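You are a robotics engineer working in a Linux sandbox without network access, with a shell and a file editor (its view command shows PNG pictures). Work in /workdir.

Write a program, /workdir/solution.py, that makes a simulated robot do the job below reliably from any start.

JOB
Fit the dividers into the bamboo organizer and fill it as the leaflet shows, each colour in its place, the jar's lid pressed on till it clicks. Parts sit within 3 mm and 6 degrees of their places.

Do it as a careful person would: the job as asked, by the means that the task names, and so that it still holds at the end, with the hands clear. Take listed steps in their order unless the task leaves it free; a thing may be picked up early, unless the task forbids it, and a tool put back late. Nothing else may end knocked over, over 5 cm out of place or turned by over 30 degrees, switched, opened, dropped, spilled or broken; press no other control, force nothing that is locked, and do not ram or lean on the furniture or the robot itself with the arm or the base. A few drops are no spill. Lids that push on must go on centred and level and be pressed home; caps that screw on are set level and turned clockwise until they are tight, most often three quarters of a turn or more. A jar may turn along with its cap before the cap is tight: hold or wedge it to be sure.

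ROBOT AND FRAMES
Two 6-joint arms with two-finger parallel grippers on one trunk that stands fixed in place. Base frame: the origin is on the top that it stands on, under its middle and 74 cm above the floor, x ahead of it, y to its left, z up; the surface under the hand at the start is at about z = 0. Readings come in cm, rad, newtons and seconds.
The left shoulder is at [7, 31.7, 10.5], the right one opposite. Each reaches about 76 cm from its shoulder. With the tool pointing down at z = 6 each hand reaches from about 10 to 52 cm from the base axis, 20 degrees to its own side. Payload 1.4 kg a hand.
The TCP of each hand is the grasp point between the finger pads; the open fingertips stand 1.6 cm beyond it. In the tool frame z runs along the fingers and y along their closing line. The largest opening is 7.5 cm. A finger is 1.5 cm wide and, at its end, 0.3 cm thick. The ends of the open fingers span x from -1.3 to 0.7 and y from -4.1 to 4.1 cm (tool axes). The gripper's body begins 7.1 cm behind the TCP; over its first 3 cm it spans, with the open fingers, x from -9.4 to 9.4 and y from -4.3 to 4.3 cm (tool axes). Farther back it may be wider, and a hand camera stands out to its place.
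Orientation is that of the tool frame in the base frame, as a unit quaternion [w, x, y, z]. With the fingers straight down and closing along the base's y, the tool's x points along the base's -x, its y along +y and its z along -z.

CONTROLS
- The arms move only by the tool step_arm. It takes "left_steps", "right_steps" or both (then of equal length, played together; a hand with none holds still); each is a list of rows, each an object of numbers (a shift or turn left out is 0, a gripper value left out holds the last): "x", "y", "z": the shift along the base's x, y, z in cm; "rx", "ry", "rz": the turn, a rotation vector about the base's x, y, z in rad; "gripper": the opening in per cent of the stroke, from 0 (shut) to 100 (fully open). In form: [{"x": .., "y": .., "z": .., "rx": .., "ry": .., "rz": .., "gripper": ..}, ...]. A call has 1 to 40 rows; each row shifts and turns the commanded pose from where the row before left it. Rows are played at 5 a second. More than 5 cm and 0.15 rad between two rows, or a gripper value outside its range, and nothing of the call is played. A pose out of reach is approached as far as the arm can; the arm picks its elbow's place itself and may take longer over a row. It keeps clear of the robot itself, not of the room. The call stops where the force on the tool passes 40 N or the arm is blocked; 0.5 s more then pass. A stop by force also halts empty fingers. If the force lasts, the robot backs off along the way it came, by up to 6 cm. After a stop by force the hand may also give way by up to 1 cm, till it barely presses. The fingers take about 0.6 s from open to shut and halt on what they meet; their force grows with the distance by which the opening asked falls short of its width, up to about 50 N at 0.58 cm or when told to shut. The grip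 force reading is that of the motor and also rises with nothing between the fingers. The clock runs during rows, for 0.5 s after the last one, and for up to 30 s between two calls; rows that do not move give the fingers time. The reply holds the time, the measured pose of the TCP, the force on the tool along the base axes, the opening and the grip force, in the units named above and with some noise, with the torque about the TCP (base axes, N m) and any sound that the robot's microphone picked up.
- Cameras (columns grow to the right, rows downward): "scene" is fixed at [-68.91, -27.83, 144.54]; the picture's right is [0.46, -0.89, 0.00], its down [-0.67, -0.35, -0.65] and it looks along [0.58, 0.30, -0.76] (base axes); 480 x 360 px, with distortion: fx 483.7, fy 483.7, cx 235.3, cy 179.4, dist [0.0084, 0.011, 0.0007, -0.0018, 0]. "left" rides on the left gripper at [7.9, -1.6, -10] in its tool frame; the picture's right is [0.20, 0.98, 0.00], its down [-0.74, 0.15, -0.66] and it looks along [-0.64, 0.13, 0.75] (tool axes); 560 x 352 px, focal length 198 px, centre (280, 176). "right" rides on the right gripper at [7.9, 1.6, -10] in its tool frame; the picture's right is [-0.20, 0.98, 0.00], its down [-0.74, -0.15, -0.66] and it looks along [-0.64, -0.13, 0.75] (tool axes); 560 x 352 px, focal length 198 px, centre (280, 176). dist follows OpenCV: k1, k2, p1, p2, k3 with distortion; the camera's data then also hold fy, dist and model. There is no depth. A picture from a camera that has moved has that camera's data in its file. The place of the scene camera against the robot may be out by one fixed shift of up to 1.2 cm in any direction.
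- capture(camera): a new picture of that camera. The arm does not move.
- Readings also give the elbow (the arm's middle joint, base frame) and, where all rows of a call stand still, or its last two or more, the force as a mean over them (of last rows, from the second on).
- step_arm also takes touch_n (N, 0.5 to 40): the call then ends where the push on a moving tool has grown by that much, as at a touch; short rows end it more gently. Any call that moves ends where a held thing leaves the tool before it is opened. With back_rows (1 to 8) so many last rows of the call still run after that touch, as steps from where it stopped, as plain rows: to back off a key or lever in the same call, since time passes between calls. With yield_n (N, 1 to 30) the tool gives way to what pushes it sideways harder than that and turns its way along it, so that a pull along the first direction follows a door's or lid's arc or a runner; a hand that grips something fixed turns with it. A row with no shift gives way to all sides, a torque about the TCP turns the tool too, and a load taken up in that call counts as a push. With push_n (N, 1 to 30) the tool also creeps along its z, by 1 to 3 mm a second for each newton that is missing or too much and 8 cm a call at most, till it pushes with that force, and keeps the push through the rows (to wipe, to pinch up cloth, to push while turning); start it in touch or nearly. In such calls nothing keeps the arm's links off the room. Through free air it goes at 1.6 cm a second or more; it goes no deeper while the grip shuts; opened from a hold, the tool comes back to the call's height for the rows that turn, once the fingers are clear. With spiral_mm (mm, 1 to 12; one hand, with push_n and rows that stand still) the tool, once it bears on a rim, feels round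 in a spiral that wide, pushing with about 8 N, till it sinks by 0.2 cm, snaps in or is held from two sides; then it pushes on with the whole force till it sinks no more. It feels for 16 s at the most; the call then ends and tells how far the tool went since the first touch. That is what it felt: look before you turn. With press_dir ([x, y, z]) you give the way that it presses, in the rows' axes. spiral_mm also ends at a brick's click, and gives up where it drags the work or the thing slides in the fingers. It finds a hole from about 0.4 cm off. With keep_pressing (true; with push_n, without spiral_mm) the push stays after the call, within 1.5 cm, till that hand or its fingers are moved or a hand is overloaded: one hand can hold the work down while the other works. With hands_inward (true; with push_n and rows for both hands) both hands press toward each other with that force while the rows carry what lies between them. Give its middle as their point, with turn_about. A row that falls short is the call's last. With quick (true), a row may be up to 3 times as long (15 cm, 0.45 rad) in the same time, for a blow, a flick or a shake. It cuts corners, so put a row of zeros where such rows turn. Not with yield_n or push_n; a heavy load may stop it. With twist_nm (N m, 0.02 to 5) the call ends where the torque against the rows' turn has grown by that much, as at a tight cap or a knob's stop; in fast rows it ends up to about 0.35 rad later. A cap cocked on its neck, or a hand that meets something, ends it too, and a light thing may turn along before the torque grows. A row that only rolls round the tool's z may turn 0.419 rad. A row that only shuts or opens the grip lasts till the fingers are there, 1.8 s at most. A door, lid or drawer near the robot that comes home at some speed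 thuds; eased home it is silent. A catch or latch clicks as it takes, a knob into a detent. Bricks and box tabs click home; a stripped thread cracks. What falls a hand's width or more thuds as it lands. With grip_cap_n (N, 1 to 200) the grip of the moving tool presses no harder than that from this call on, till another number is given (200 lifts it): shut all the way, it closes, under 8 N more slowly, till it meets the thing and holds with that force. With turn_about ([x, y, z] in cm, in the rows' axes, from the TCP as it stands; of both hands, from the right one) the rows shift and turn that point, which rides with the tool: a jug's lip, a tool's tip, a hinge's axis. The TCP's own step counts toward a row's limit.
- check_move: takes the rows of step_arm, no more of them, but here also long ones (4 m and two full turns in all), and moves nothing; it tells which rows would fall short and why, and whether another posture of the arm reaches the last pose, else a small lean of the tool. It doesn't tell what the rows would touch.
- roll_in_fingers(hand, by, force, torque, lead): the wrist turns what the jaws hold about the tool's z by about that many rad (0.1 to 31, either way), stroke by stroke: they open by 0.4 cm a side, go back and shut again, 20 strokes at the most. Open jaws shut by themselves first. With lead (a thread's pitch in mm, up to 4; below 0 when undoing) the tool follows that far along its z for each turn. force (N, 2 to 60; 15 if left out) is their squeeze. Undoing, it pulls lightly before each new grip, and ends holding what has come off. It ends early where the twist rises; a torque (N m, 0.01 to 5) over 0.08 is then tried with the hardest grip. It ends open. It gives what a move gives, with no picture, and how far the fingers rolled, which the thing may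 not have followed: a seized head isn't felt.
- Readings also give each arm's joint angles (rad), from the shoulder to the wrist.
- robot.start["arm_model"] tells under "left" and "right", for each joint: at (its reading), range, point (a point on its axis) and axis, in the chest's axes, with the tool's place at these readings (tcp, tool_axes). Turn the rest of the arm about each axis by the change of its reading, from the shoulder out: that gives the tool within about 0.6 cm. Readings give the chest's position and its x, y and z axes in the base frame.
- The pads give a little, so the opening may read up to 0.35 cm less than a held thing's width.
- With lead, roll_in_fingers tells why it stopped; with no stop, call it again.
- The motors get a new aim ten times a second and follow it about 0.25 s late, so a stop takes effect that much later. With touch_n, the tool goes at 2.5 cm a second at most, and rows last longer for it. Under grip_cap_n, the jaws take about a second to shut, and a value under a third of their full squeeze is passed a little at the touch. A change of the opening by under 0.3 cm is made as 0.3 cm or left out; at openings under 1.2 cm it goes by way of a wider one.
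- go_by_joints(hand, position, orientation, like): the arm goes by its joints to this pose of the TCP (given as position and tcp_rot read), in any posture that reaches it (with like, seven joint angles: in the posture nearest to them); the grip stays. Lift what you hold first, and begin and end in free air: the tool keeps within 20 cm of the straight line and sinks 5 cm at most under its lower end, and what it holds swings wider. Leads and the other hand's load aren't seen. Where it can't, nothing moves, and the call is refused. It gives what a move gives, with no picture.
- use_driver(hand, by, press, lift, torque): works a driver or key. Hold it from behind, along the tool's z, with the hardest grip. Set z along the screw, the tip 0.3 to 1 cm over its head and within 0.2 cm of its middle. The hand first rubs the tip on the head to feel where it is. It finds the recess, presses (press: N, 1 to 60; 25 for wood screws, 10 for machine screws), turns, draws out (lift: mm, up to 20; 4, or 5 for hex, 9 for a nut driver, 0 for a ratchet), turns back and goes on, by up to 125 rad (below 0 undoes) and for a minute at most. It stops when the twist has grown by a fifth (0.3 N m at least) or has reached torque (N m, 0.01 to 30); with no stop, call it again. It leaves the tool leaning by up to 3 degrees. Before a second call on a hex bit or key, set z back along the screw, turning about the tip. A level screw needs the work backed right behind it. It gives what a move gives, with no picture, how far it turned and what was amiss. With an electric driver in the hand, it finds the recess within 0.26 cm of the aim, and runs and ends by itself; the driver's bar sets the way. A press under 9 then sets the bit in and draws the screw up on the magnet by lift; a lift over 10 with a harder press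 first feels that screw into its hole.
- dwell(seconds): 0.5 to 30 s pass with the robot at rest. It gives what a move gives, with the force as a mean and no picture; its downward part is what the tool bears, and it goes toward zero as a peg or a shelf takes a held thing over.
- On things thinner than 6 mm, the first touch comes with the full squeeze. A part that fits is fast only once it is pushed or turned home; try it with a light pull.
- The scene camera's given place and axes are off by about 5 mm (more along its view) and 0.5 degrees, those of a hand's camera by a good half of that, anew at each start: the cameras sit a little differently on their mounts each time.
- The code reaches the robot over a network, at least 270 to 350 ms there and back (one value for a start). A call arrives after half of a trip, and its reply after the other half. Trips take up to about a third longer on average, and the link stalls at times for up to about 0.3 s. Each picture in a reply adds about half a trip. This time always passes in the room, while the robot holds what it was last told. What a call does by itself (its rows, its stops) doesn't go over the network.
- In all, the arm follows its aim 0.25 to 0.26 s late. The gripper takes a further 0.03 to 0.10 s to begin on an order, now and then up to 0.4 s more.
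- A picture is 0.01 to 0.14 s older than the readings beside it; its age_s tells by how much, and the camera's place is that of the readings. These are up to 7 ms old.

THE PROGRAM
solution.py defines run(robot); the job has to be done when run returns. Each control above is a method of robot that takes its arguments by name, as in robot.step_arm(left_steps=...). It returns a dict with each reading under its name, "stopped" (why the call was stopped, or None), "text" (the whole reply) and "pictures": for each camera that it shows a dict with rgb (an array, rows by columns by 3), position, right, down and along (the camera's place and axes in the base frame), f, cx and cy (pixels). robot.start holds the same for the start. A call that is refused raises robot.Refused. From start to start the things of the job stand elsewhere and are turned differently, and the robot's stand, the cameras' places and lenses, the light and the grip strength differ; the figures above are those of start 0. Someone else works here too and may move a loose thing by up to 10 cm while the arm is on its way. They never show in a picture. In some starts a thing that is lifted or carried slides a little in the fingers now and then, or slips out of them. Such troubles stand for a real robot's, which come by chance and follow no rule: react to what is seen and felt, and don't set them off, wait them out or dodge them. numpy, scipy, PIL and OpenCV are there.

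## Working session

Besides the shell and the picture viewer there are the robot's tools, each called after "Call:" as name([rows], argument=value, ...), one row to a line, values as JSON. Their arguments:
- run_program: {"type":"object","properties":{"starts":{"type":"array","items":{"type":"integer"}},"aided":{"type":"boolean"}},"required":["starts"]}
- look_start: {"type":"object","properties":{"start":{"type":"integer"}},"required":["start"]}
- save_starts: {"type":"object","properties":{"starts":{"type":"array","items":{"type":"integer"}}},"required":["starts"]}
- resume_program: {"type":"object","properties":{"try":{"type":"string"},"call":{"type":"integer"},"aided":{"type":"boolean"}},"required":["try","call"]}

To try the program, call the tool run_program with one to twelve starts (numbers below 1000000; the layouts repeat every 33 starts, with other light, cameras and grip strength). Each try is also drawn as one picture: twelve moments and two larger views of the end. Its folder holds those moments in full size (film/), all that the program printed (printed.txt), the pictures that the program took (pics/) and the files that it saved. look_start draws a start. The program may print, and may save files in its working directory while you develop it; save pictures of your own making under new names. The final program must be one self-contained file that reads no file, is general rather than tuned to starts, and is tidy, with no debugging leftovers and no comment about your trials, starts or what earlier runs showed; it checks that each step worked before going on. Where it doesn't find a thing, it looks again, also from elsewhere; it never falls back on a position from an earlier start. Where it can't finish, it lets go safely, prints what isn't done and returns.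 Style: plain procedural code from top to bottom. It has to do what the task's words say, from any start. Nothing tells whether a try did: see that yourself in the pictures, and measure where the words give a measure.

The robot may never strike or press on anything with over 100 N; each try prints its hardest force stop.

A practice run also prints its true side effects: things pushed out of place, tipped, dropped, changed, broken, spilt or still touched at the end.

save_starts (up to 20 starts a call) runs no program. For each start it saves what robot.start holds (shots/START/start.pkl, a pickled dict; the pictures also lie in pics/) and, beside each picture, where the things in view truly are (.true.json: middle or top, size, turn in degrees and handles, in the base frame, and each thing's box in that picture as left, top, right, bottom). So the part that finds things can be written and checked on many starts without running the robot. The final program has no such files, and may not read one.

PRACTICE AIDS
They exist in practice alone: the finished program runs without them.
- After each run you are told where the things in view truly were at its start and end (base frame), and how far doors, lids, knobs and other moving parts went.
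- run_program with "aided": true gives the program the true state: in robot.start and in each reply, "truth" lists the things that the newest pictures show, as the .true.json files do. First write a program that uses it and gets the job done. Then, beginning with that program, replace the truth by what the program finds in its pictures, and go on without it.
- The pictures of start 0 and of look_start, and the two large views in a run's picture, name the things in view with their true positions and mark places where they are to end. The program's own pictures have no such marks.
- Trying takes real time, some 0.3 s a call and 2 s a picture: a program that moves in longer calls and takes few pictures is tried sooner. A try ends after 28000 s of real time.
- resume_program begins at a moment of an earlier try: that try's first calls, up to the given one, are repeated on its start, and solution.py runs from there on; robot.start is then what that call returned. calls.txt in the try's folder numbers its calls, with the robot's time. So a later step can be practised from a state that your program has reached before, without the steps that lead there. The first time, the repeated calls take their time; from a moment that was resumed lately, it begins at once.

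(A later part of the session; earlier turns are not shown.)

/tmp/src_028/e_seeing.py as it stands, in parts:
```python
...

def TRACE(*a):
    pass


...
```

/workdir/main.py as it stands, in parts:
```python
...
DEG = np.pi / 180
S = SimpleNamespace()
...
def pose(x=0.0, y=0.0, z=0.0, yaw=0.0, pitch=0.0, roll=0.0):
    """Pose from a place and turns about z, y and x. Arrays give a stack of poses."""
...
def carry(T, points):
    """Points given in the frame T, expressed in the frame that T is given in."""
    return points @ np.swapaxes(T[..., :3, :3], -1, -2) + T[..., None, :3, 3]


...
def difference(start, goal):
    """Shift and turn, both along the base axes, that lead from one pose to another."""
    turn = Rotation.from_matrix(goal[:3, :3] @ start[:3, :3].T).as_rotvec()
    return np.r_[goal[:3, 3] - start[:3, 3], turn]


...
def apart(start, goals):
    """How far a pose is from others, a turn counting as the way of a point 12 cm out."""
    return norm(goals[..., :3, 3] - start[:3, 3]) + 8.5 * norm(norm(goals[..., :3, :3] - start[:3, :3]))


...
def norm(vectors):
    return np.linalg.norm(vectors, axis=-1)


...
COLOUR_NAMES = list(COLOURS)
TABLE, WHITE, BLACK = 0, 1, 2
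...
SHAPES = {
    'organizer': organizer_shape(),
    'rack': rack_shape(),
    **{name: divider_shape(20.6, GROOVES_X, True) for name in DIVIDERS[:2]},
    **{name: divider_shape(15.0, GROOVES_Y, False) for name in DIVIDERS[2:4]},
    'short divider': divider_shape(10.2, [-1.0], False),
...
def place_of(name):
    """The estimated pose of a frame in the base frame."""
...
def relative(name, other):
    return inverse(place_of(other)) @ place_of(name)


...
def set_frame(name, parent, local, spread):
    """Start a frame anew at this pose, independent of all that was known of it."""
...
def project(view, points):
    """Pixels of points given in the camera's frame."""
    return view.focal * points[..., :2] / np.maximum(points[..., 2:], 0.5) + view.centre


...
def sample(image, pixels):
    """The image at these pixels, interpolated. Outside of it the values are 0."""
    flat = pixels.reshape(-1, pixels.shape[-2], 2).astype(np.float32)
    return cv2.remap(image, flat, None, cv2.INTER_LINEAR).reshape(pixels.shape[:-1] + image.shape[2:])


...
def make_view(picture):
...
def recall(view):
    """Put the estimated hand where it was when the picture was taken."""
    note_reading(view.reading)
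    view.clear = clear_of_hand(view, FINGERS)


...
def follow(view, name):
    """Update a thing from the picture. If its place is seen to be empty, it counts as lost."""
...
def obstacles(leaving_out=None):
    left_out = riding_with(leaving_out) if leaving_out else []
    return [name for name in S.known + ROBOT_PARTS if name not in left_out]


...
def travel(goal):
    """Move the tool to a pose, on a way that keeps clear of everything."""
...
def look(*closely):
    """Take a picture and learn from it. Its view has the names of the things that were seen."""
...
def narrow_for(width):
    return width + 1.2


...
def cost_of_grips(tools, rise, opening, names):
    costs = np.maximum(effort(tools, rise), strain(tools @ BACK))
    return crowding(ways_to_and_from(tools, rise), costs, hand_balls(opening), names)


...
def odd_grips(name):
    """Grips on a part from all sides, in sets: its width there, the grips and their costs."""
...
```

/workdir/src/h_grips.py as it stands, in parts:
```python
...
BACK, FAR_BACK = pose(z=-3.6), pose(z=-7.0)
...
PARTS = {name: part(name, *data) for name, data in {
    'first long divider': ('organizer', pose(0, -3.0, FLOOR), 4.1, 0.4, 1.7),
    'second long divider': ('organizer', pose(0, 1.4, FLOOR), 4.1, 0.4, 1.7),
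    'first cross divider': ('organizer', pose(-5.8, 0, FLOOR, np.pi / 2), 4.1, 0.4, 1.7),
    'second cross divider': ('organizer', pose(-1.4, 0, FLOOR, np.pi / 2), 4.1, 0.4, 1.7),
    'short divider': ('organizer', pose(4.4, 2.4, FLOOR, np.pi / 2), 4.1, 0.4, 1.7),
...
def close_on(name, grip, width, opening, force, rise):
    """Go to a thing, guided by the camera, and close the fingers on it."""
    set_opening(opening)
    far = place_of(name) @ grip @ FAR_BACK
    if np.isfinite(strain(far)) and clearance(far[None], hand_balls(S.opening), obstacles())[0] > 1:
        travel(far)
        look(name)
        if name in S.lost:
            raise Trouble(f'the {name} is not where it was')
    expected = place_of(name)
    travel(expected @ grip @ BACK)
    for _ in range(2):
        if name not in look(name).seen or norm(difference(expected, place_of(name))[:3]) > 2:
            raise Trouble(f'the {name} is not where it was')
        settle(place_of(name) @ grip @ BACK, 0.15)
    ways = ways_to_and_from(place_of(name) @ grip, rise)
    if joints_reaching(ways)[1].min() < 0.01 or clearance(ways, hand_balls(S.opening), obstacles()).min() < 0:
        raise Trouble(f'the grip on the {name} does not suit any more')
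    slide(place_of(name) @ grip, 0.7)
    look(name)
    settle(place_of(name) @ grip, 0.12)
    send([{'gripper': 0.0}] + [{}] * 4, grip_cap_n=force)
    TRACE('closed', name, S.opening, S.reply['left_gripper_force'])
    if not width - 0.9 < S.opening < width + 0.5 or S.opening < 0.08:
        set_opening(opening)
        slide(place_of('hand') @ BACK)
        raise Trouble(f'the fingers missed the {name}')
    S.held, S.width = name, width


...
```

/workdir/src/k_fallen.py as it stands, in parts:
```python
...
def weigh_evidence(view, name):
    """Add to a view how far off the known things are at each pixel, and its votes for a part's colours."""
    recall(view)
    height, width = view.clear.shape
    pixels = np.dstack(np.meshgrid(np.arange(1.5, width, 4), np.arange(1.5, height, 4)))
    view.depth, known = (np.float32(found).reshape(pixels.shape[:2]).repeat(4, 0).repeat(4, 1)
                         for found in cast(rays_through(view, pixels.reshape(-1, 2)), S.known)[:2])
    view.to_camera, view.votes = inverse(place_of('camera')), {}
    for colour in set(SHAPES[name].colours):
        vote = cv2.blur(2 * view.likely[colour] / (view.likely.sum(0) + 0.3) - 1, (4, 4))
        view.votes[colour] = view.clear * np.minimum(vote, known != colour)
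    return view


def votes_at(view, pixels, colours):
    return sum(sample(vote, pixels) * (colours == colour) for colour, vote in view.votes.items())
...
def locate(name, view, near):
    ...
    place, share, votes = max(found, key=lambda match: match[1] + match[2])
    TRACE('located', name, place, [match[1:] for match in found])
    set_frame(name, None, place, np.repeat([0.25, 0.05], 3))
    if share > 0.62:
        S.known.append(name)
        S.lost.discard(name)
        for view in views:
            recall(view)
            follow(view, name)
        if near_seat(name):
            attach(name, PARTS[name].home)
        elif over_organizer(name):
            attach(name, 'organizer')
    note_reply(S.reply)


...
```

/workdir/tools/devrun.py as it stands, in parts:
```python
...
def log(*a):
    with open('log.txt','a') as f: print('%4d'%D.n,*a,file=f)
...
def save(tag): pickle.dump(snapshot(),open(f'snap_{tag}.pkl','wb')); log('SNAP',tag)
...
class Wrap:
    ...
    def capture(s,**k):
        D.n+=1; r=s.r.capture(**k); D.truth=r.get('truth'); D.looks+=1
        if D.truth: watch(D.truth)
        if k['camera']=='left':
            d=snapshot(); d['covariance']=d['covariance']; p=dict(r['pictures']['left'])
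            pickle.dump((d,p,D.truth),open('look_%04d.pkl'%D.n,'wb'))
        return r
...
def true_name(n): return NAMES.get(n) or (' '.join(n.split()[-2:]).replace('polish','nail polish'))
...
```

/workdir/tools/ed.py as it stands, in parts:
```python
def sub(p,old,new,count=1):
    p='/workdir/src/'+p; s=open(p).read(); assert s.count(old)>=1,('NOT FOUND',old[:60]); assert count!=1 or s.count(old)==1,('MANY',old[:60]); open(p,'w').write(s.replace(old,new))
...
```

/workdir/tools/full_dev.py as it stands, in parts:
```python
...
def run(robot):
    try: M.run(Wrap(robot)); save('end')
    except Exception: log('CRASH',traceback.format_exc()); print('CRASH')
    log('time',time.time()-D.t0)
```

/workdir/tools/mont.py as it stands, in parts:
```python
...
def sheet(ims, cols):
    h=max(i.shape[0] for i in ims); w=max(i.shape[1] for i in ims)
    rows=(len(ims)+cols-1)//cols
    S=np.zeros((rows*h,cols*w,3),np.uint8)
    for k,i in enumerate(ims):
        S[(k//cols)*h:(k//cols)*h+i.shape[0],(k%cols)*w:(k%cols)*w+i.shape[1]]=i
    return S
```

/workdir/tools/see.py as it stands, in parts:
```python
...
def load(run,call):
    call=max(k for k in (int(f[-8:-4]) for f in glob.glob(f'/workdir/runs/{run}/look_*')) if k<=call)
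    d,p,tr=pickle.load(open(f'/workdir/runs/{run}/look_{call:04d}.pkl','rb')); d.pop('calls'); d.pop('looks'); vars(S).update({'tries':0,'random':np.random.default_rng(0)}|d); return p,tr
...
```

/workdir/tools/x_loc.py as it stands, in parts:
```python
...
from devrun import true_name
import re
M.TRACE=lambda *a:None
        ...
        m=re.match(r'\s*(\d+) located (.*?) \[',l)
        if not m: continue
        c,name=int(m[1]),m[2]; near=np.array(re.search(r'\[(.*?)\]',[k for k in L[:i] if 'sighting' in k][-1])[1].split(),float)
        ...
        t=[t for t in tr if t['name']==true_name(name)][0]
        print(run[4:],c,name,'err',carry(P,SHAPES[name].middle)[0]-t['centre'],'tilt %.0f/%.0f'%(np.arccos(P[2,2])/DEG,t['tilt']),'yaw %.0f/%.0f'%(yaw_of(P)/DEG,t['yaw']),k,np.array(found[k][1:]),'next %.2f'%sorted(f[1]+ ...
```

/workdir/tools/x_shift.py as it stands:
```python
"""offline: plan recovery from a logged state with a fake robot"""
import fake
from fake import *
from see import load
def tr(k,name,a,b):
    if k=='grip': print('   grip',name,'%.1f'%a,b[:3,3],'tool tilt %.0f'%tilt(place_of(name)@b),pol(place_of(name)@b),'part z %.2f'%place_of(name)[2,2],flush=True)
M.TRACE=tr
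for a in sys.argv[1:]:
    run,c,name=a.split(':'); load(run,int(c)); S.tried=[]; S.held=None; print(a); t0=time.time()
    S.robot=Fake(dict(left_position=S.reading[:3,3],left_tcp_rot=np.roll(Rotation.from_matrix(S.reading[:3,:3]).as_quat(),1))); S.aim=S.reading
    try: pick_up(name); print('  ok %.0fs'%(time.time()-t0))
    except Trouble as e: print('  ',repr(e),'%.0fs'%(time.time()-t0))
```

```bash
cd /workdir
f(){ awk -v a=$2 -v b=$3 '$1>=a && $1<=b' runs/029_start$1/log.txt | grep -E 'INJECT|TROUBLE|CRASH|Error|located|RESULT|grip |STOP|TRUE moved|SITS|SOUND|FOUND' | sed "s/  */ /g; s/\[ /[/g; s/'//g" | grep -v 'held thing left' | awk '{k=$0; gsub(/[-0-9. ]/,"",k); if(k!=last && k!=l2) print; l2=last; last=k}' | cut -c1-135 | head -$4; }
for s in 0 7 11 3; do grep -E 'RESULT|STOP' runs/029_start$s/log.txt | awk '{printf "%s:%s:%s ",$1,$3,$NF}'; echo; done
a=$(grep 'INJECT stand' runs/029_start7/log.txt | awk '{print $1}'); f 7 $a $((a+140)) 12
for s in 11 3; do a=$(grep 'INJECT lid' runs/029_start$s/log.txt | awk '{print $1}'); f $s $a 2000 18; done
```

```text
36:survey:[] 55:arranged:None 199:red:True 339:teal:True 551:stand:True 705:pink:True 843:orange:True 989:jar:True 1055:lid:True 
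36:survey:[] 56:arranged:None 243:red:True 319:teal:True 376:stand:False 524:jar:True 591:lid:True 
36:survey:[] 61:arranged:None 235:red:True 274:stopped:one 389:teal:True 459:stand:True 614:pink:True 771:orange:True 985:jar:True 1247:lid:False 
36:survey:[] 77:arranged:None 169:red:True 321:teal:True 371:stopped:one 641:stand:True 763:pink:True 878:orange:True 1030:jar:True 1328:lid:False 
 341 INJECT stand 9 40
 346 TRUE moved lipstick stand [34.2 1.2 4.6] -> [40.8 2.9 1.8] tilt 90
 358 located stand [39.08 4.8 1.73] axis [0.65 -0.76 0.01] [0.44 0.8 0.2 0.58 0.25 0.6 0.71 1.02 0.98 1. 0.52 0.86 0.48 0.86 0.53 0.9 0
 358 TROUBLE stand there is no grip for the stand at [pick_up, clear_round]
 376 RESULT stand False
 377 grip jar cost 1.7 [-0.2 0. 6.09] tilt 8
 395 INJECT jar 6 28
 400 TRUE moved cotton swab jar [26.6 3.3 5.5] -> [28.3 2.3 2.5] tilt 90
 412 located jar [25.76 4.44 2.57] axis [0.74 -0.67 -0.02] [0.47 0.49 1. 0.99 0.36 0.8 1. 0.99 0.98 0.7 0.24 0.57]
 413 grip jar cost 11.8 [-0.7 0. 3.4] tilt -90
 447 TRUE moved cotton swab jar [33.9 42.3 3.5] -> [33.9 42.2 2.5] tilt 90
1003 INJECT lid 10 38
1008 TRUE moved jar lid [35.5 -4.5 2.6] -> [36.9 0.8 0.7] tilt 0
1008 FOUND lid [36.22 1.38 5.78] -> [36.65 0.71 0. ]
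1009 grip lid cost 7.3 [-0.1 0.17 1.83] tilt 8
1073 SITS lid [0.04 -0.05 -0. 0. -0. 0. ] LOST
1079 FOUND lid [0.04 -0.05 6.2 ] -> [19.07 27.1 0. ]
1082 grip lid cost 7.3 [-0.14 -0.14 1.83] tilt 8
1133 SITS lid [-0.38 -0.35 0.64 -0.72 0.57 -0. ] 
1207 TROUBLE lid the lid or its place has moved at [put_in, goes_in, line_up]
1216 FOUND jar [7.29 4.46 0.87] -> [29.8 20.38 -0. ]
1235 TROUBLE lid the lid cannot be set down as it is held at [put_aside, set_down, best_rest]
1247 RESULT lid False
1051 INJECT lid 18 30
1056 TRUE moved jar lid [22.2 -13.2 2.6] -> [28. 3.8 0.7] tilt 180
1059 FOUND lid [32.05 -1.58 12.52] -> [28.05 3.63 0. ]
1060 grip lid cost 7.4 [-0.28 0.07 1.85] tilt 16
1110 SITS lid [-1.28 -0.89 0.21 -0.14 1.38 -0. ] 
1167 grip lid cost 0.4 [0.28 0.07 1.85] tilt 16
1174 TROUBLE lid the lid is not where it was at [centre, grasp, close_on]
1176 SITS lid [-0.32 -0.12 -0.23 -0.57 -0.13 0. ] 
1177 grip lid cost 0.4 [0.29 -0. 1.85] tilt 16
1184 TROUBLE lid the lid is not where it was at [centre, grasp, close_on]
1186 SITS lid [-0.33 -0.13 -0.25 -0.47 0.17 0. ] 
1187 grip lid cost 0.4 [0.2 0.2 1.85] tilt 16
1194 TROUBLE lid the lid is not where it was at [centre, grasp, close_on]
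1196 SITS lid [-0.33 -0.13 -0.25 -0.48 0.17 0. ] 
1197 grip lid cost 0.5 [0.14 0.25 1.85] tilt 16
1204 TROUBLE lid the lid is not where it was at [centre, grasp, close_on]
1206 SITS lid [-0.33 -0.13 -0.25 -0.48 0.17 0. ] 
1207 grip lid cost 0.6 [0.28 -0.07 1.85] tilt 16
```

```bash
cd /workdir; export OMP_NUM_THREADS=1; awk '$1>=771 && $1<=1075' runs/029_start11/log.txt | grep -E 'INJECT|TRUE moved|located|grip |SITS|press.*[0-9][0-9]\.[0-9]*\]|caught' | sed "s/  */ /g; s/\[ /[/g; s/'//g" | cut -c1-130 | tail -22; cd tools; python3 - <<'E'
from see import *
ims=[]
for run,c in (('029_start11',1020),('029_start11',1026),('029_start11',1033),('029_start11',1050),('029_start3',1068),('029_start3',1072),('029_start3',1078),('029_start3',1083)):
    p,tr=load(run,c); ims.append(cv2.resize(p['rgb'][40:240,190:380,::-1],None,fx=1.7,fy=1.7,interpolation=2))
cv2.imwrite('/workdir/v/a.png',sheet(ims,4))
E
```

```text
 797 TRUE moved cotton swab jar [14.8 -1.9 5.5] -> [17.5 -1. 3.5] tilt 0
 809 located jar [17.12 -0.95 6.92] axis [0.01 -0. -1. ] [0.95 0.66 0.38 0.65 0.93 0.74 0.54 0.02 0.59 0.85 0.93 0.7 ]
 810 grip jar cost 17.6 [0.16 0.58 3.13] tilt 130
 853 TRUE moved cotton swab jar [21.7 -2.3 3.4] -> [22. -2.3 2.5] tilt 90
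 854 grip jar cost 7.2 [0.27 1.01 5.79] tilt 60
 896 TRUE moved cotton swab jar [21.9 -2.1 4.3] -> [22.2 -2.9 3.5] tilt 180
 897 grip jar cost 1.7 [0.05 0.19 6.09] tilt 8
 937 caught jar [-0.26 0.21 2.73 0.01 0.01 0. ] None
 985 SITS jar [0.15 0.07 0.21 1.08 1.18 -0. ] 
 986 grip lid cost 7.4 [-0.14 0.14 1.83] tilt 8
1003 INJECT lid 10 38
1008 TRUE moved jar lid [35.5 -4.5 2.6] -> [36.9 0.8 0.7] tilt 0
1009 grip lid cost 7.3 [-0.1 0.17 1.83] tilt 8
1052 press 0.63 [-1. 0. 18.3]
1053 press 0.58 [-1.2 -0.5 20.1]
1054 press 0.49 [-1.2 -1.9 23.1]
1055 press 0.42 [-0.8 -0.8 23.5]
1057 press 0.13 [-1.4 -0.5 24.9]
1058 press 0.08 [-1.2 -0.1 27.4]
1059 press 0.03 [-1.9 -0.1 28.9]
1060 press -0.01 [-0.9 -0.8 34.5]
1073 SITS lid [0.04 -0.05 -0. 0. -0. 0. ] LOST
```

View /workdir/v/a.png

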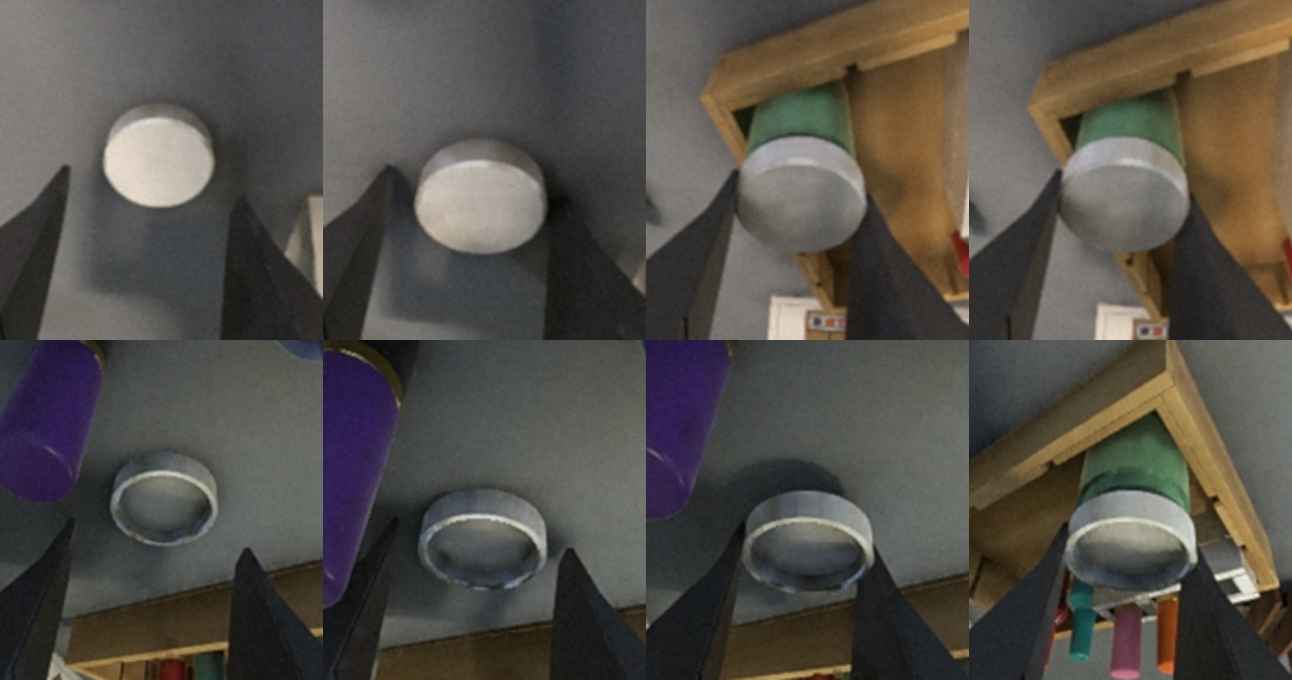

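```bash
cd /workdir/tools; export OMP_NUM_THREADS=1; cat > /tmp/t4.py <<'E'
import sys; sys.path.insert(0,'/workdir/tools')
from see import *
def stat(view):
    angles = np.arange(36) * 10 * DEG
    rings = np.array([2.42, 2.05, 1.7])[:, None, None] * np.c_[np.cos(angles), np.sin(angles), 0 * angles] + [0, 0, 1.4]
    pixels = project(view, carry(relative('lid', 'camera'), rings))
    b = sample(view.features, pixels)[..., 2]
    return np.median(abs(np.diff(b, axis=0)).sum(0)), np.median(b[0]-b[1]), sample(view.clear, pixels).mean()
for run in sys.argv[1:]:
    out=[]
    for f in sorted(glob.glob(f'/workdir/runs/{run}/look_*'))[-60:]:
        c=int(f[-8:-4]); p,tr=load(run,c)
        if 'lid' in S.known and S.frames['lid'].parent is None and norm(relative('lid','camera')[:3,3])<27:
            v=make_view(p); recall(v); v.seen=set(); follow(v,'lid')
            if 'lid' in v.seen:
                s=stat(v)
                if s[2]>0.9: out.append('%d:d%.0f:%.2f/%.2f'%(c,norm(relative('lid','camera')[:3,3]),*s[:2]))
    print(run,' '.join(out[-7:]))
E
python3 /tmp/t4.py 029_start3 029_start0 029_start7 027_start34 027_start45 027_start56 027_start86 027_start91 027_start94; python3 - <<'E'
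from see import *
load('029_start7',364); S.tried=[]
n='stand'
for w,g,c in odd_grips(n):
    T=place_of(n)@PARTS[n].turns@g[:,None]
    for names in (obstacles(),[k for k in obstacles() if k!='leaflet']):
        print(w,np.isfinite(cost_of_grips(T,2.2,narrow_for(w),names)).sum(),end='; ')
print(relative(n,'leaflet')[:3,3],relative(n,'leaflet')[:3,2])
E
```

```text
029_start3 1064:d21:0.50/0.43 1067:d18:0.50/0.46 1069:d18:0.55/0.51 1071:d15:0.54/0.42
029_start0 997:d17:0.05/-0.02 998:d17:0.06/-0.02 1000:d14:0.05/-0.01 1017:d20:0.02/-0.00 1020:d17:0.03/0.01 1021:d17:0.03/0.01 1023:d14:0.06/-0.01
029_start7 532:d17:0.05/-0.02 534:d17:0.04/-0.02 538:d14:0.13/-0.02 555:d20:0.02/-0.01 558:d17:0.03/-0.02 561:d17:0.03/-0.01 563:d14:0.07/0.00
027_start34 691:d24:0.06/-0.06 693:d21:0.06/-0.06 696:d22:0.05/-0.04 770:d21:0.04/-0.03 773:d18:0.06/-0.04 776:d18:0.06/-0.04 778:d15:0.13/-0.03
027_start45 850:d26:0.12/-0.08 899:d21:0.06/-0.03 902:d18:0.08/-0.06 904:d18:0.09/-0.06 906:d15:0.13/-0.07
027_start56 744:d20:0.03/-0.02 747:d17:0.05/-0.01 749:d17:0.05/-0.01 754:d14:0.07/-0.01
027_start86 652:d27:0.06/-0.02 735:d21:0.01/-0.01 738:d18:0.03/-0.02 740:d17:0.01/-0.01 742:d15:0.05/-0.02
027_start91 634:d21:0.01/-0.00 637:d18:0.02/0.00 639:d17:0.02/0.01 641:d14:0.05/0.02
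027_start94 824:d26:0.08/-0.05 861:d21:0.05/-0.04 864:d18:0.07/-0.06 868:d17:0.06/-0.04 873:d14:0.11/-0.05
3.6 0; 3.6 0; 5.4 0; 5.4 224; [-6.88 -5.08  1.88] [1.   0.06 0.01]
```

```bash
cd /workdir; export OMP_NUM_THREADS=1; cat > /tmp/e.py <<'E'
import sys; sys.path.insert(0,'/workdir/tools')
from ed import *
sub('e_seeing.py','''def TRACE(*a):''','''def turn_lid_right(view):
    """Tell from close by which side up the lid lies. On its hollow side the rim is brighter than the inside."""
    place, angles = place_of('lid'), np.arange(36) * 10 * DEG
    rings = np.array([2.42, 2.05])[:, None, None] * np.c_[np.cos(angles), np.sin(angles), 0 * angles]
    pixels = project(view, carry(relative('lid', 'camera'), rings + [0, 0, 1.4 * (place[2, 2] > 0)]))
    rim, inside = sample(view.features, pixels)[..., 2]
    close = norm(relative('lid', 'camera')[:3, 3]) < 23 and sample(view.clear, pixels).mean() > 0.9
    if close and place[2, 2] * np.sign(np.median(rim - inside) - 0.18) > 0.95:
        set_frame('lid', None, place @ pose(z=1.4, roll=np.pi), np.repeat([0.2, 0.01], 3))


def TRACE(*a):''')
sub('e_seeing.py','''            follow(view, name)
    for name in sought:''','''            follow(view, name)
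    if 'lid' in view.seen.intersection(closely) and S.frames['lid'].parent is None:
        turn_lid_right(view)
    for name in sought:''')
sub('k_fallen.py','''        view.votes[colour] = view.clear * np.minimum(vote, known != colour)
''','''        view.votes[colour] = view.clear * np.minimum(vote, known != colour)
    if name == 'jar':
        # In the shade its mouth is not white, but it is never green like its bottom.
        view.votes[WHITE] = -2 * view.votes[COLOUR_NAMES.index('green')]
''')
sub('h_grips.py','''    expected = place_of(name)
    travel(expected @ grip @ BACK)
    for _ in range(2):
        if name not in look(name).seen or norm(difference(expected, place_of(name))[:3]) > 2:
''','''    expected = place_of(name) @ grip
    travel(expected @ BACK)
    for _ in range(2):
        if name not in look(name).seen or apart(expected, place_of(name) @ grip) > 3:
''')
E
python3 /tmp/e.py; python3 build.py; cd tools; python3 - <<'E'
import re
s=open('x_loc.py').read().replace("if not m: continue","if not m or m[2] not in os.environ.get('ONLY',m[2]): continue").replace("import re","import re,os").replace("'next %.2f'%sorted(f[1]+f[2] for f in found)[-2]","'flipped %.2f'%max([f[1]+f[2] for f in found if f[0][:3,2]@P[:3,2]<0]+[-9])")
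open('x_loc.py','w').write(s)
E
ONLY=jar python3 x_loc.py 028_start0 028_start11 028_start7 028_start3 029_start0 029_start7 029_start11 029_start3 2>&1 | sed 's/  */ /g' | cut -c1-120; cd ..; python3 - <<'E'
p='/workdir/tools/full_dev.py'; s=open(p).read()
s=s.replace("save('end')","save('end'); final(robot)")
open(p,'w').write(s)
open('/workdir/tools/devrun.py','a').write('''
def final(robot):
    tr=(robot.capture(camera='scene').get('truth') or [])
    o=[t for t in tr if t['name']=='bamboo organizer']
    if not o: return
    O=pose(*o[0]['centre'][:2],0,o[0]['yaw']*DEG); out=[]
    for n,p in PARTS.items():
        P=O@(p.place if p.home=='organizer' else PARTS[p.home].place@p.place); c=carry(P,SHAPES[n].middle)[0]
        ts=[t for t in tr if t['name']==true_name(n)]
        if not ts: out.append(n[:3]+':?'); continue
        t=min(ts,key=lambda t:norm(t['centre']-c)); e=t['centre']-c
        if norm(e[:2])>0.19 or abs(e[2])>0.7 or t['tilt']>3: out.append('%s:%.2f/%.1f/%.0f'%(n[:3],norm(e[:2]),e[2],t['tilt']))
    log('FINAL',*out)
''')
E
cp tools/full_dev.py solution.py
```

```text
start0 582 jar err [ 0.08 0.26 -0.13] tilt 179/180 yaw -177/64 2 [1. 0.96] flipped 1.39 2s
start11 317 jar err [ 0.05 -0.11 0.13] tilt 90/90 yaw 41/-142 1 [0.97 0.98] flipped 1.48 1s
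start7 422 jar err [-0.07 -0.28 -0.07] tilt 1/0 yaw 2/-151 0 [0.99 1.07] flipped 1.69 1s
start3 400 jar err [0.06 0.07 0.02] tilt 90/90 yaw -113/-117 3 [0.99 0.72] flipped 1.33 1s
start0 878 jar err [-0.01 0.25 0. ] tilt 89/90 yaw -150/-4 4 [0.99 0.99] flipped 1.51 1s
start7 412 jar err [ 0.06 -0.2 -0.01] tilt 91/90 yaw 131/-133 4 [1. 0.99] flipped 1.55 1s
start11 809 jar err [-0.29 -0.05 0.13] tilt 1/0 yaw 1/-137 0 [0.95 1.09] flipped 1.67 1s
start3 915 jar err [ 0.11 -0.28 0.07] tilt 91/90 yaw 174/-163 4 [0.98 0.98] flipped 1.64 2s
```

```bash
cd /workdir && ls && wc -l src/*.py main.py && cat solution.py && ls runs | tail -5
```

```text
__pycache__
build.py
main.py
pics
runs
shots
solution.py
src
start0
tools
v
   175 src/a_math.py
   158 src/b_shapes.py
   159 src/c_filter.py
   259 src/d_vision.py
   325 src/e_seeing.py
   139 src/f_ways.py
   140 src/g_moves.py
   183 src/h_grips.py
   221 src/i_put.py
   219 src/j_drag.py
   287 src/k_fallen.py
    53 src/y_survey.py
   180 src/z_run.py
  2498 main.py
  4996 total
import sys; sys.path.insert(0,'/workdir/tools')
from devrun import *
def run(robot):
    try: M.run(Wrap(robot)); save('end'); final(robot)
    except Exception: log('CRASH',traceback.format_exc()); print('CRASH')
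    log('time',time.time()-D.t0)
028_start7
029_start0
029_start11
029_start3
029_start7
```

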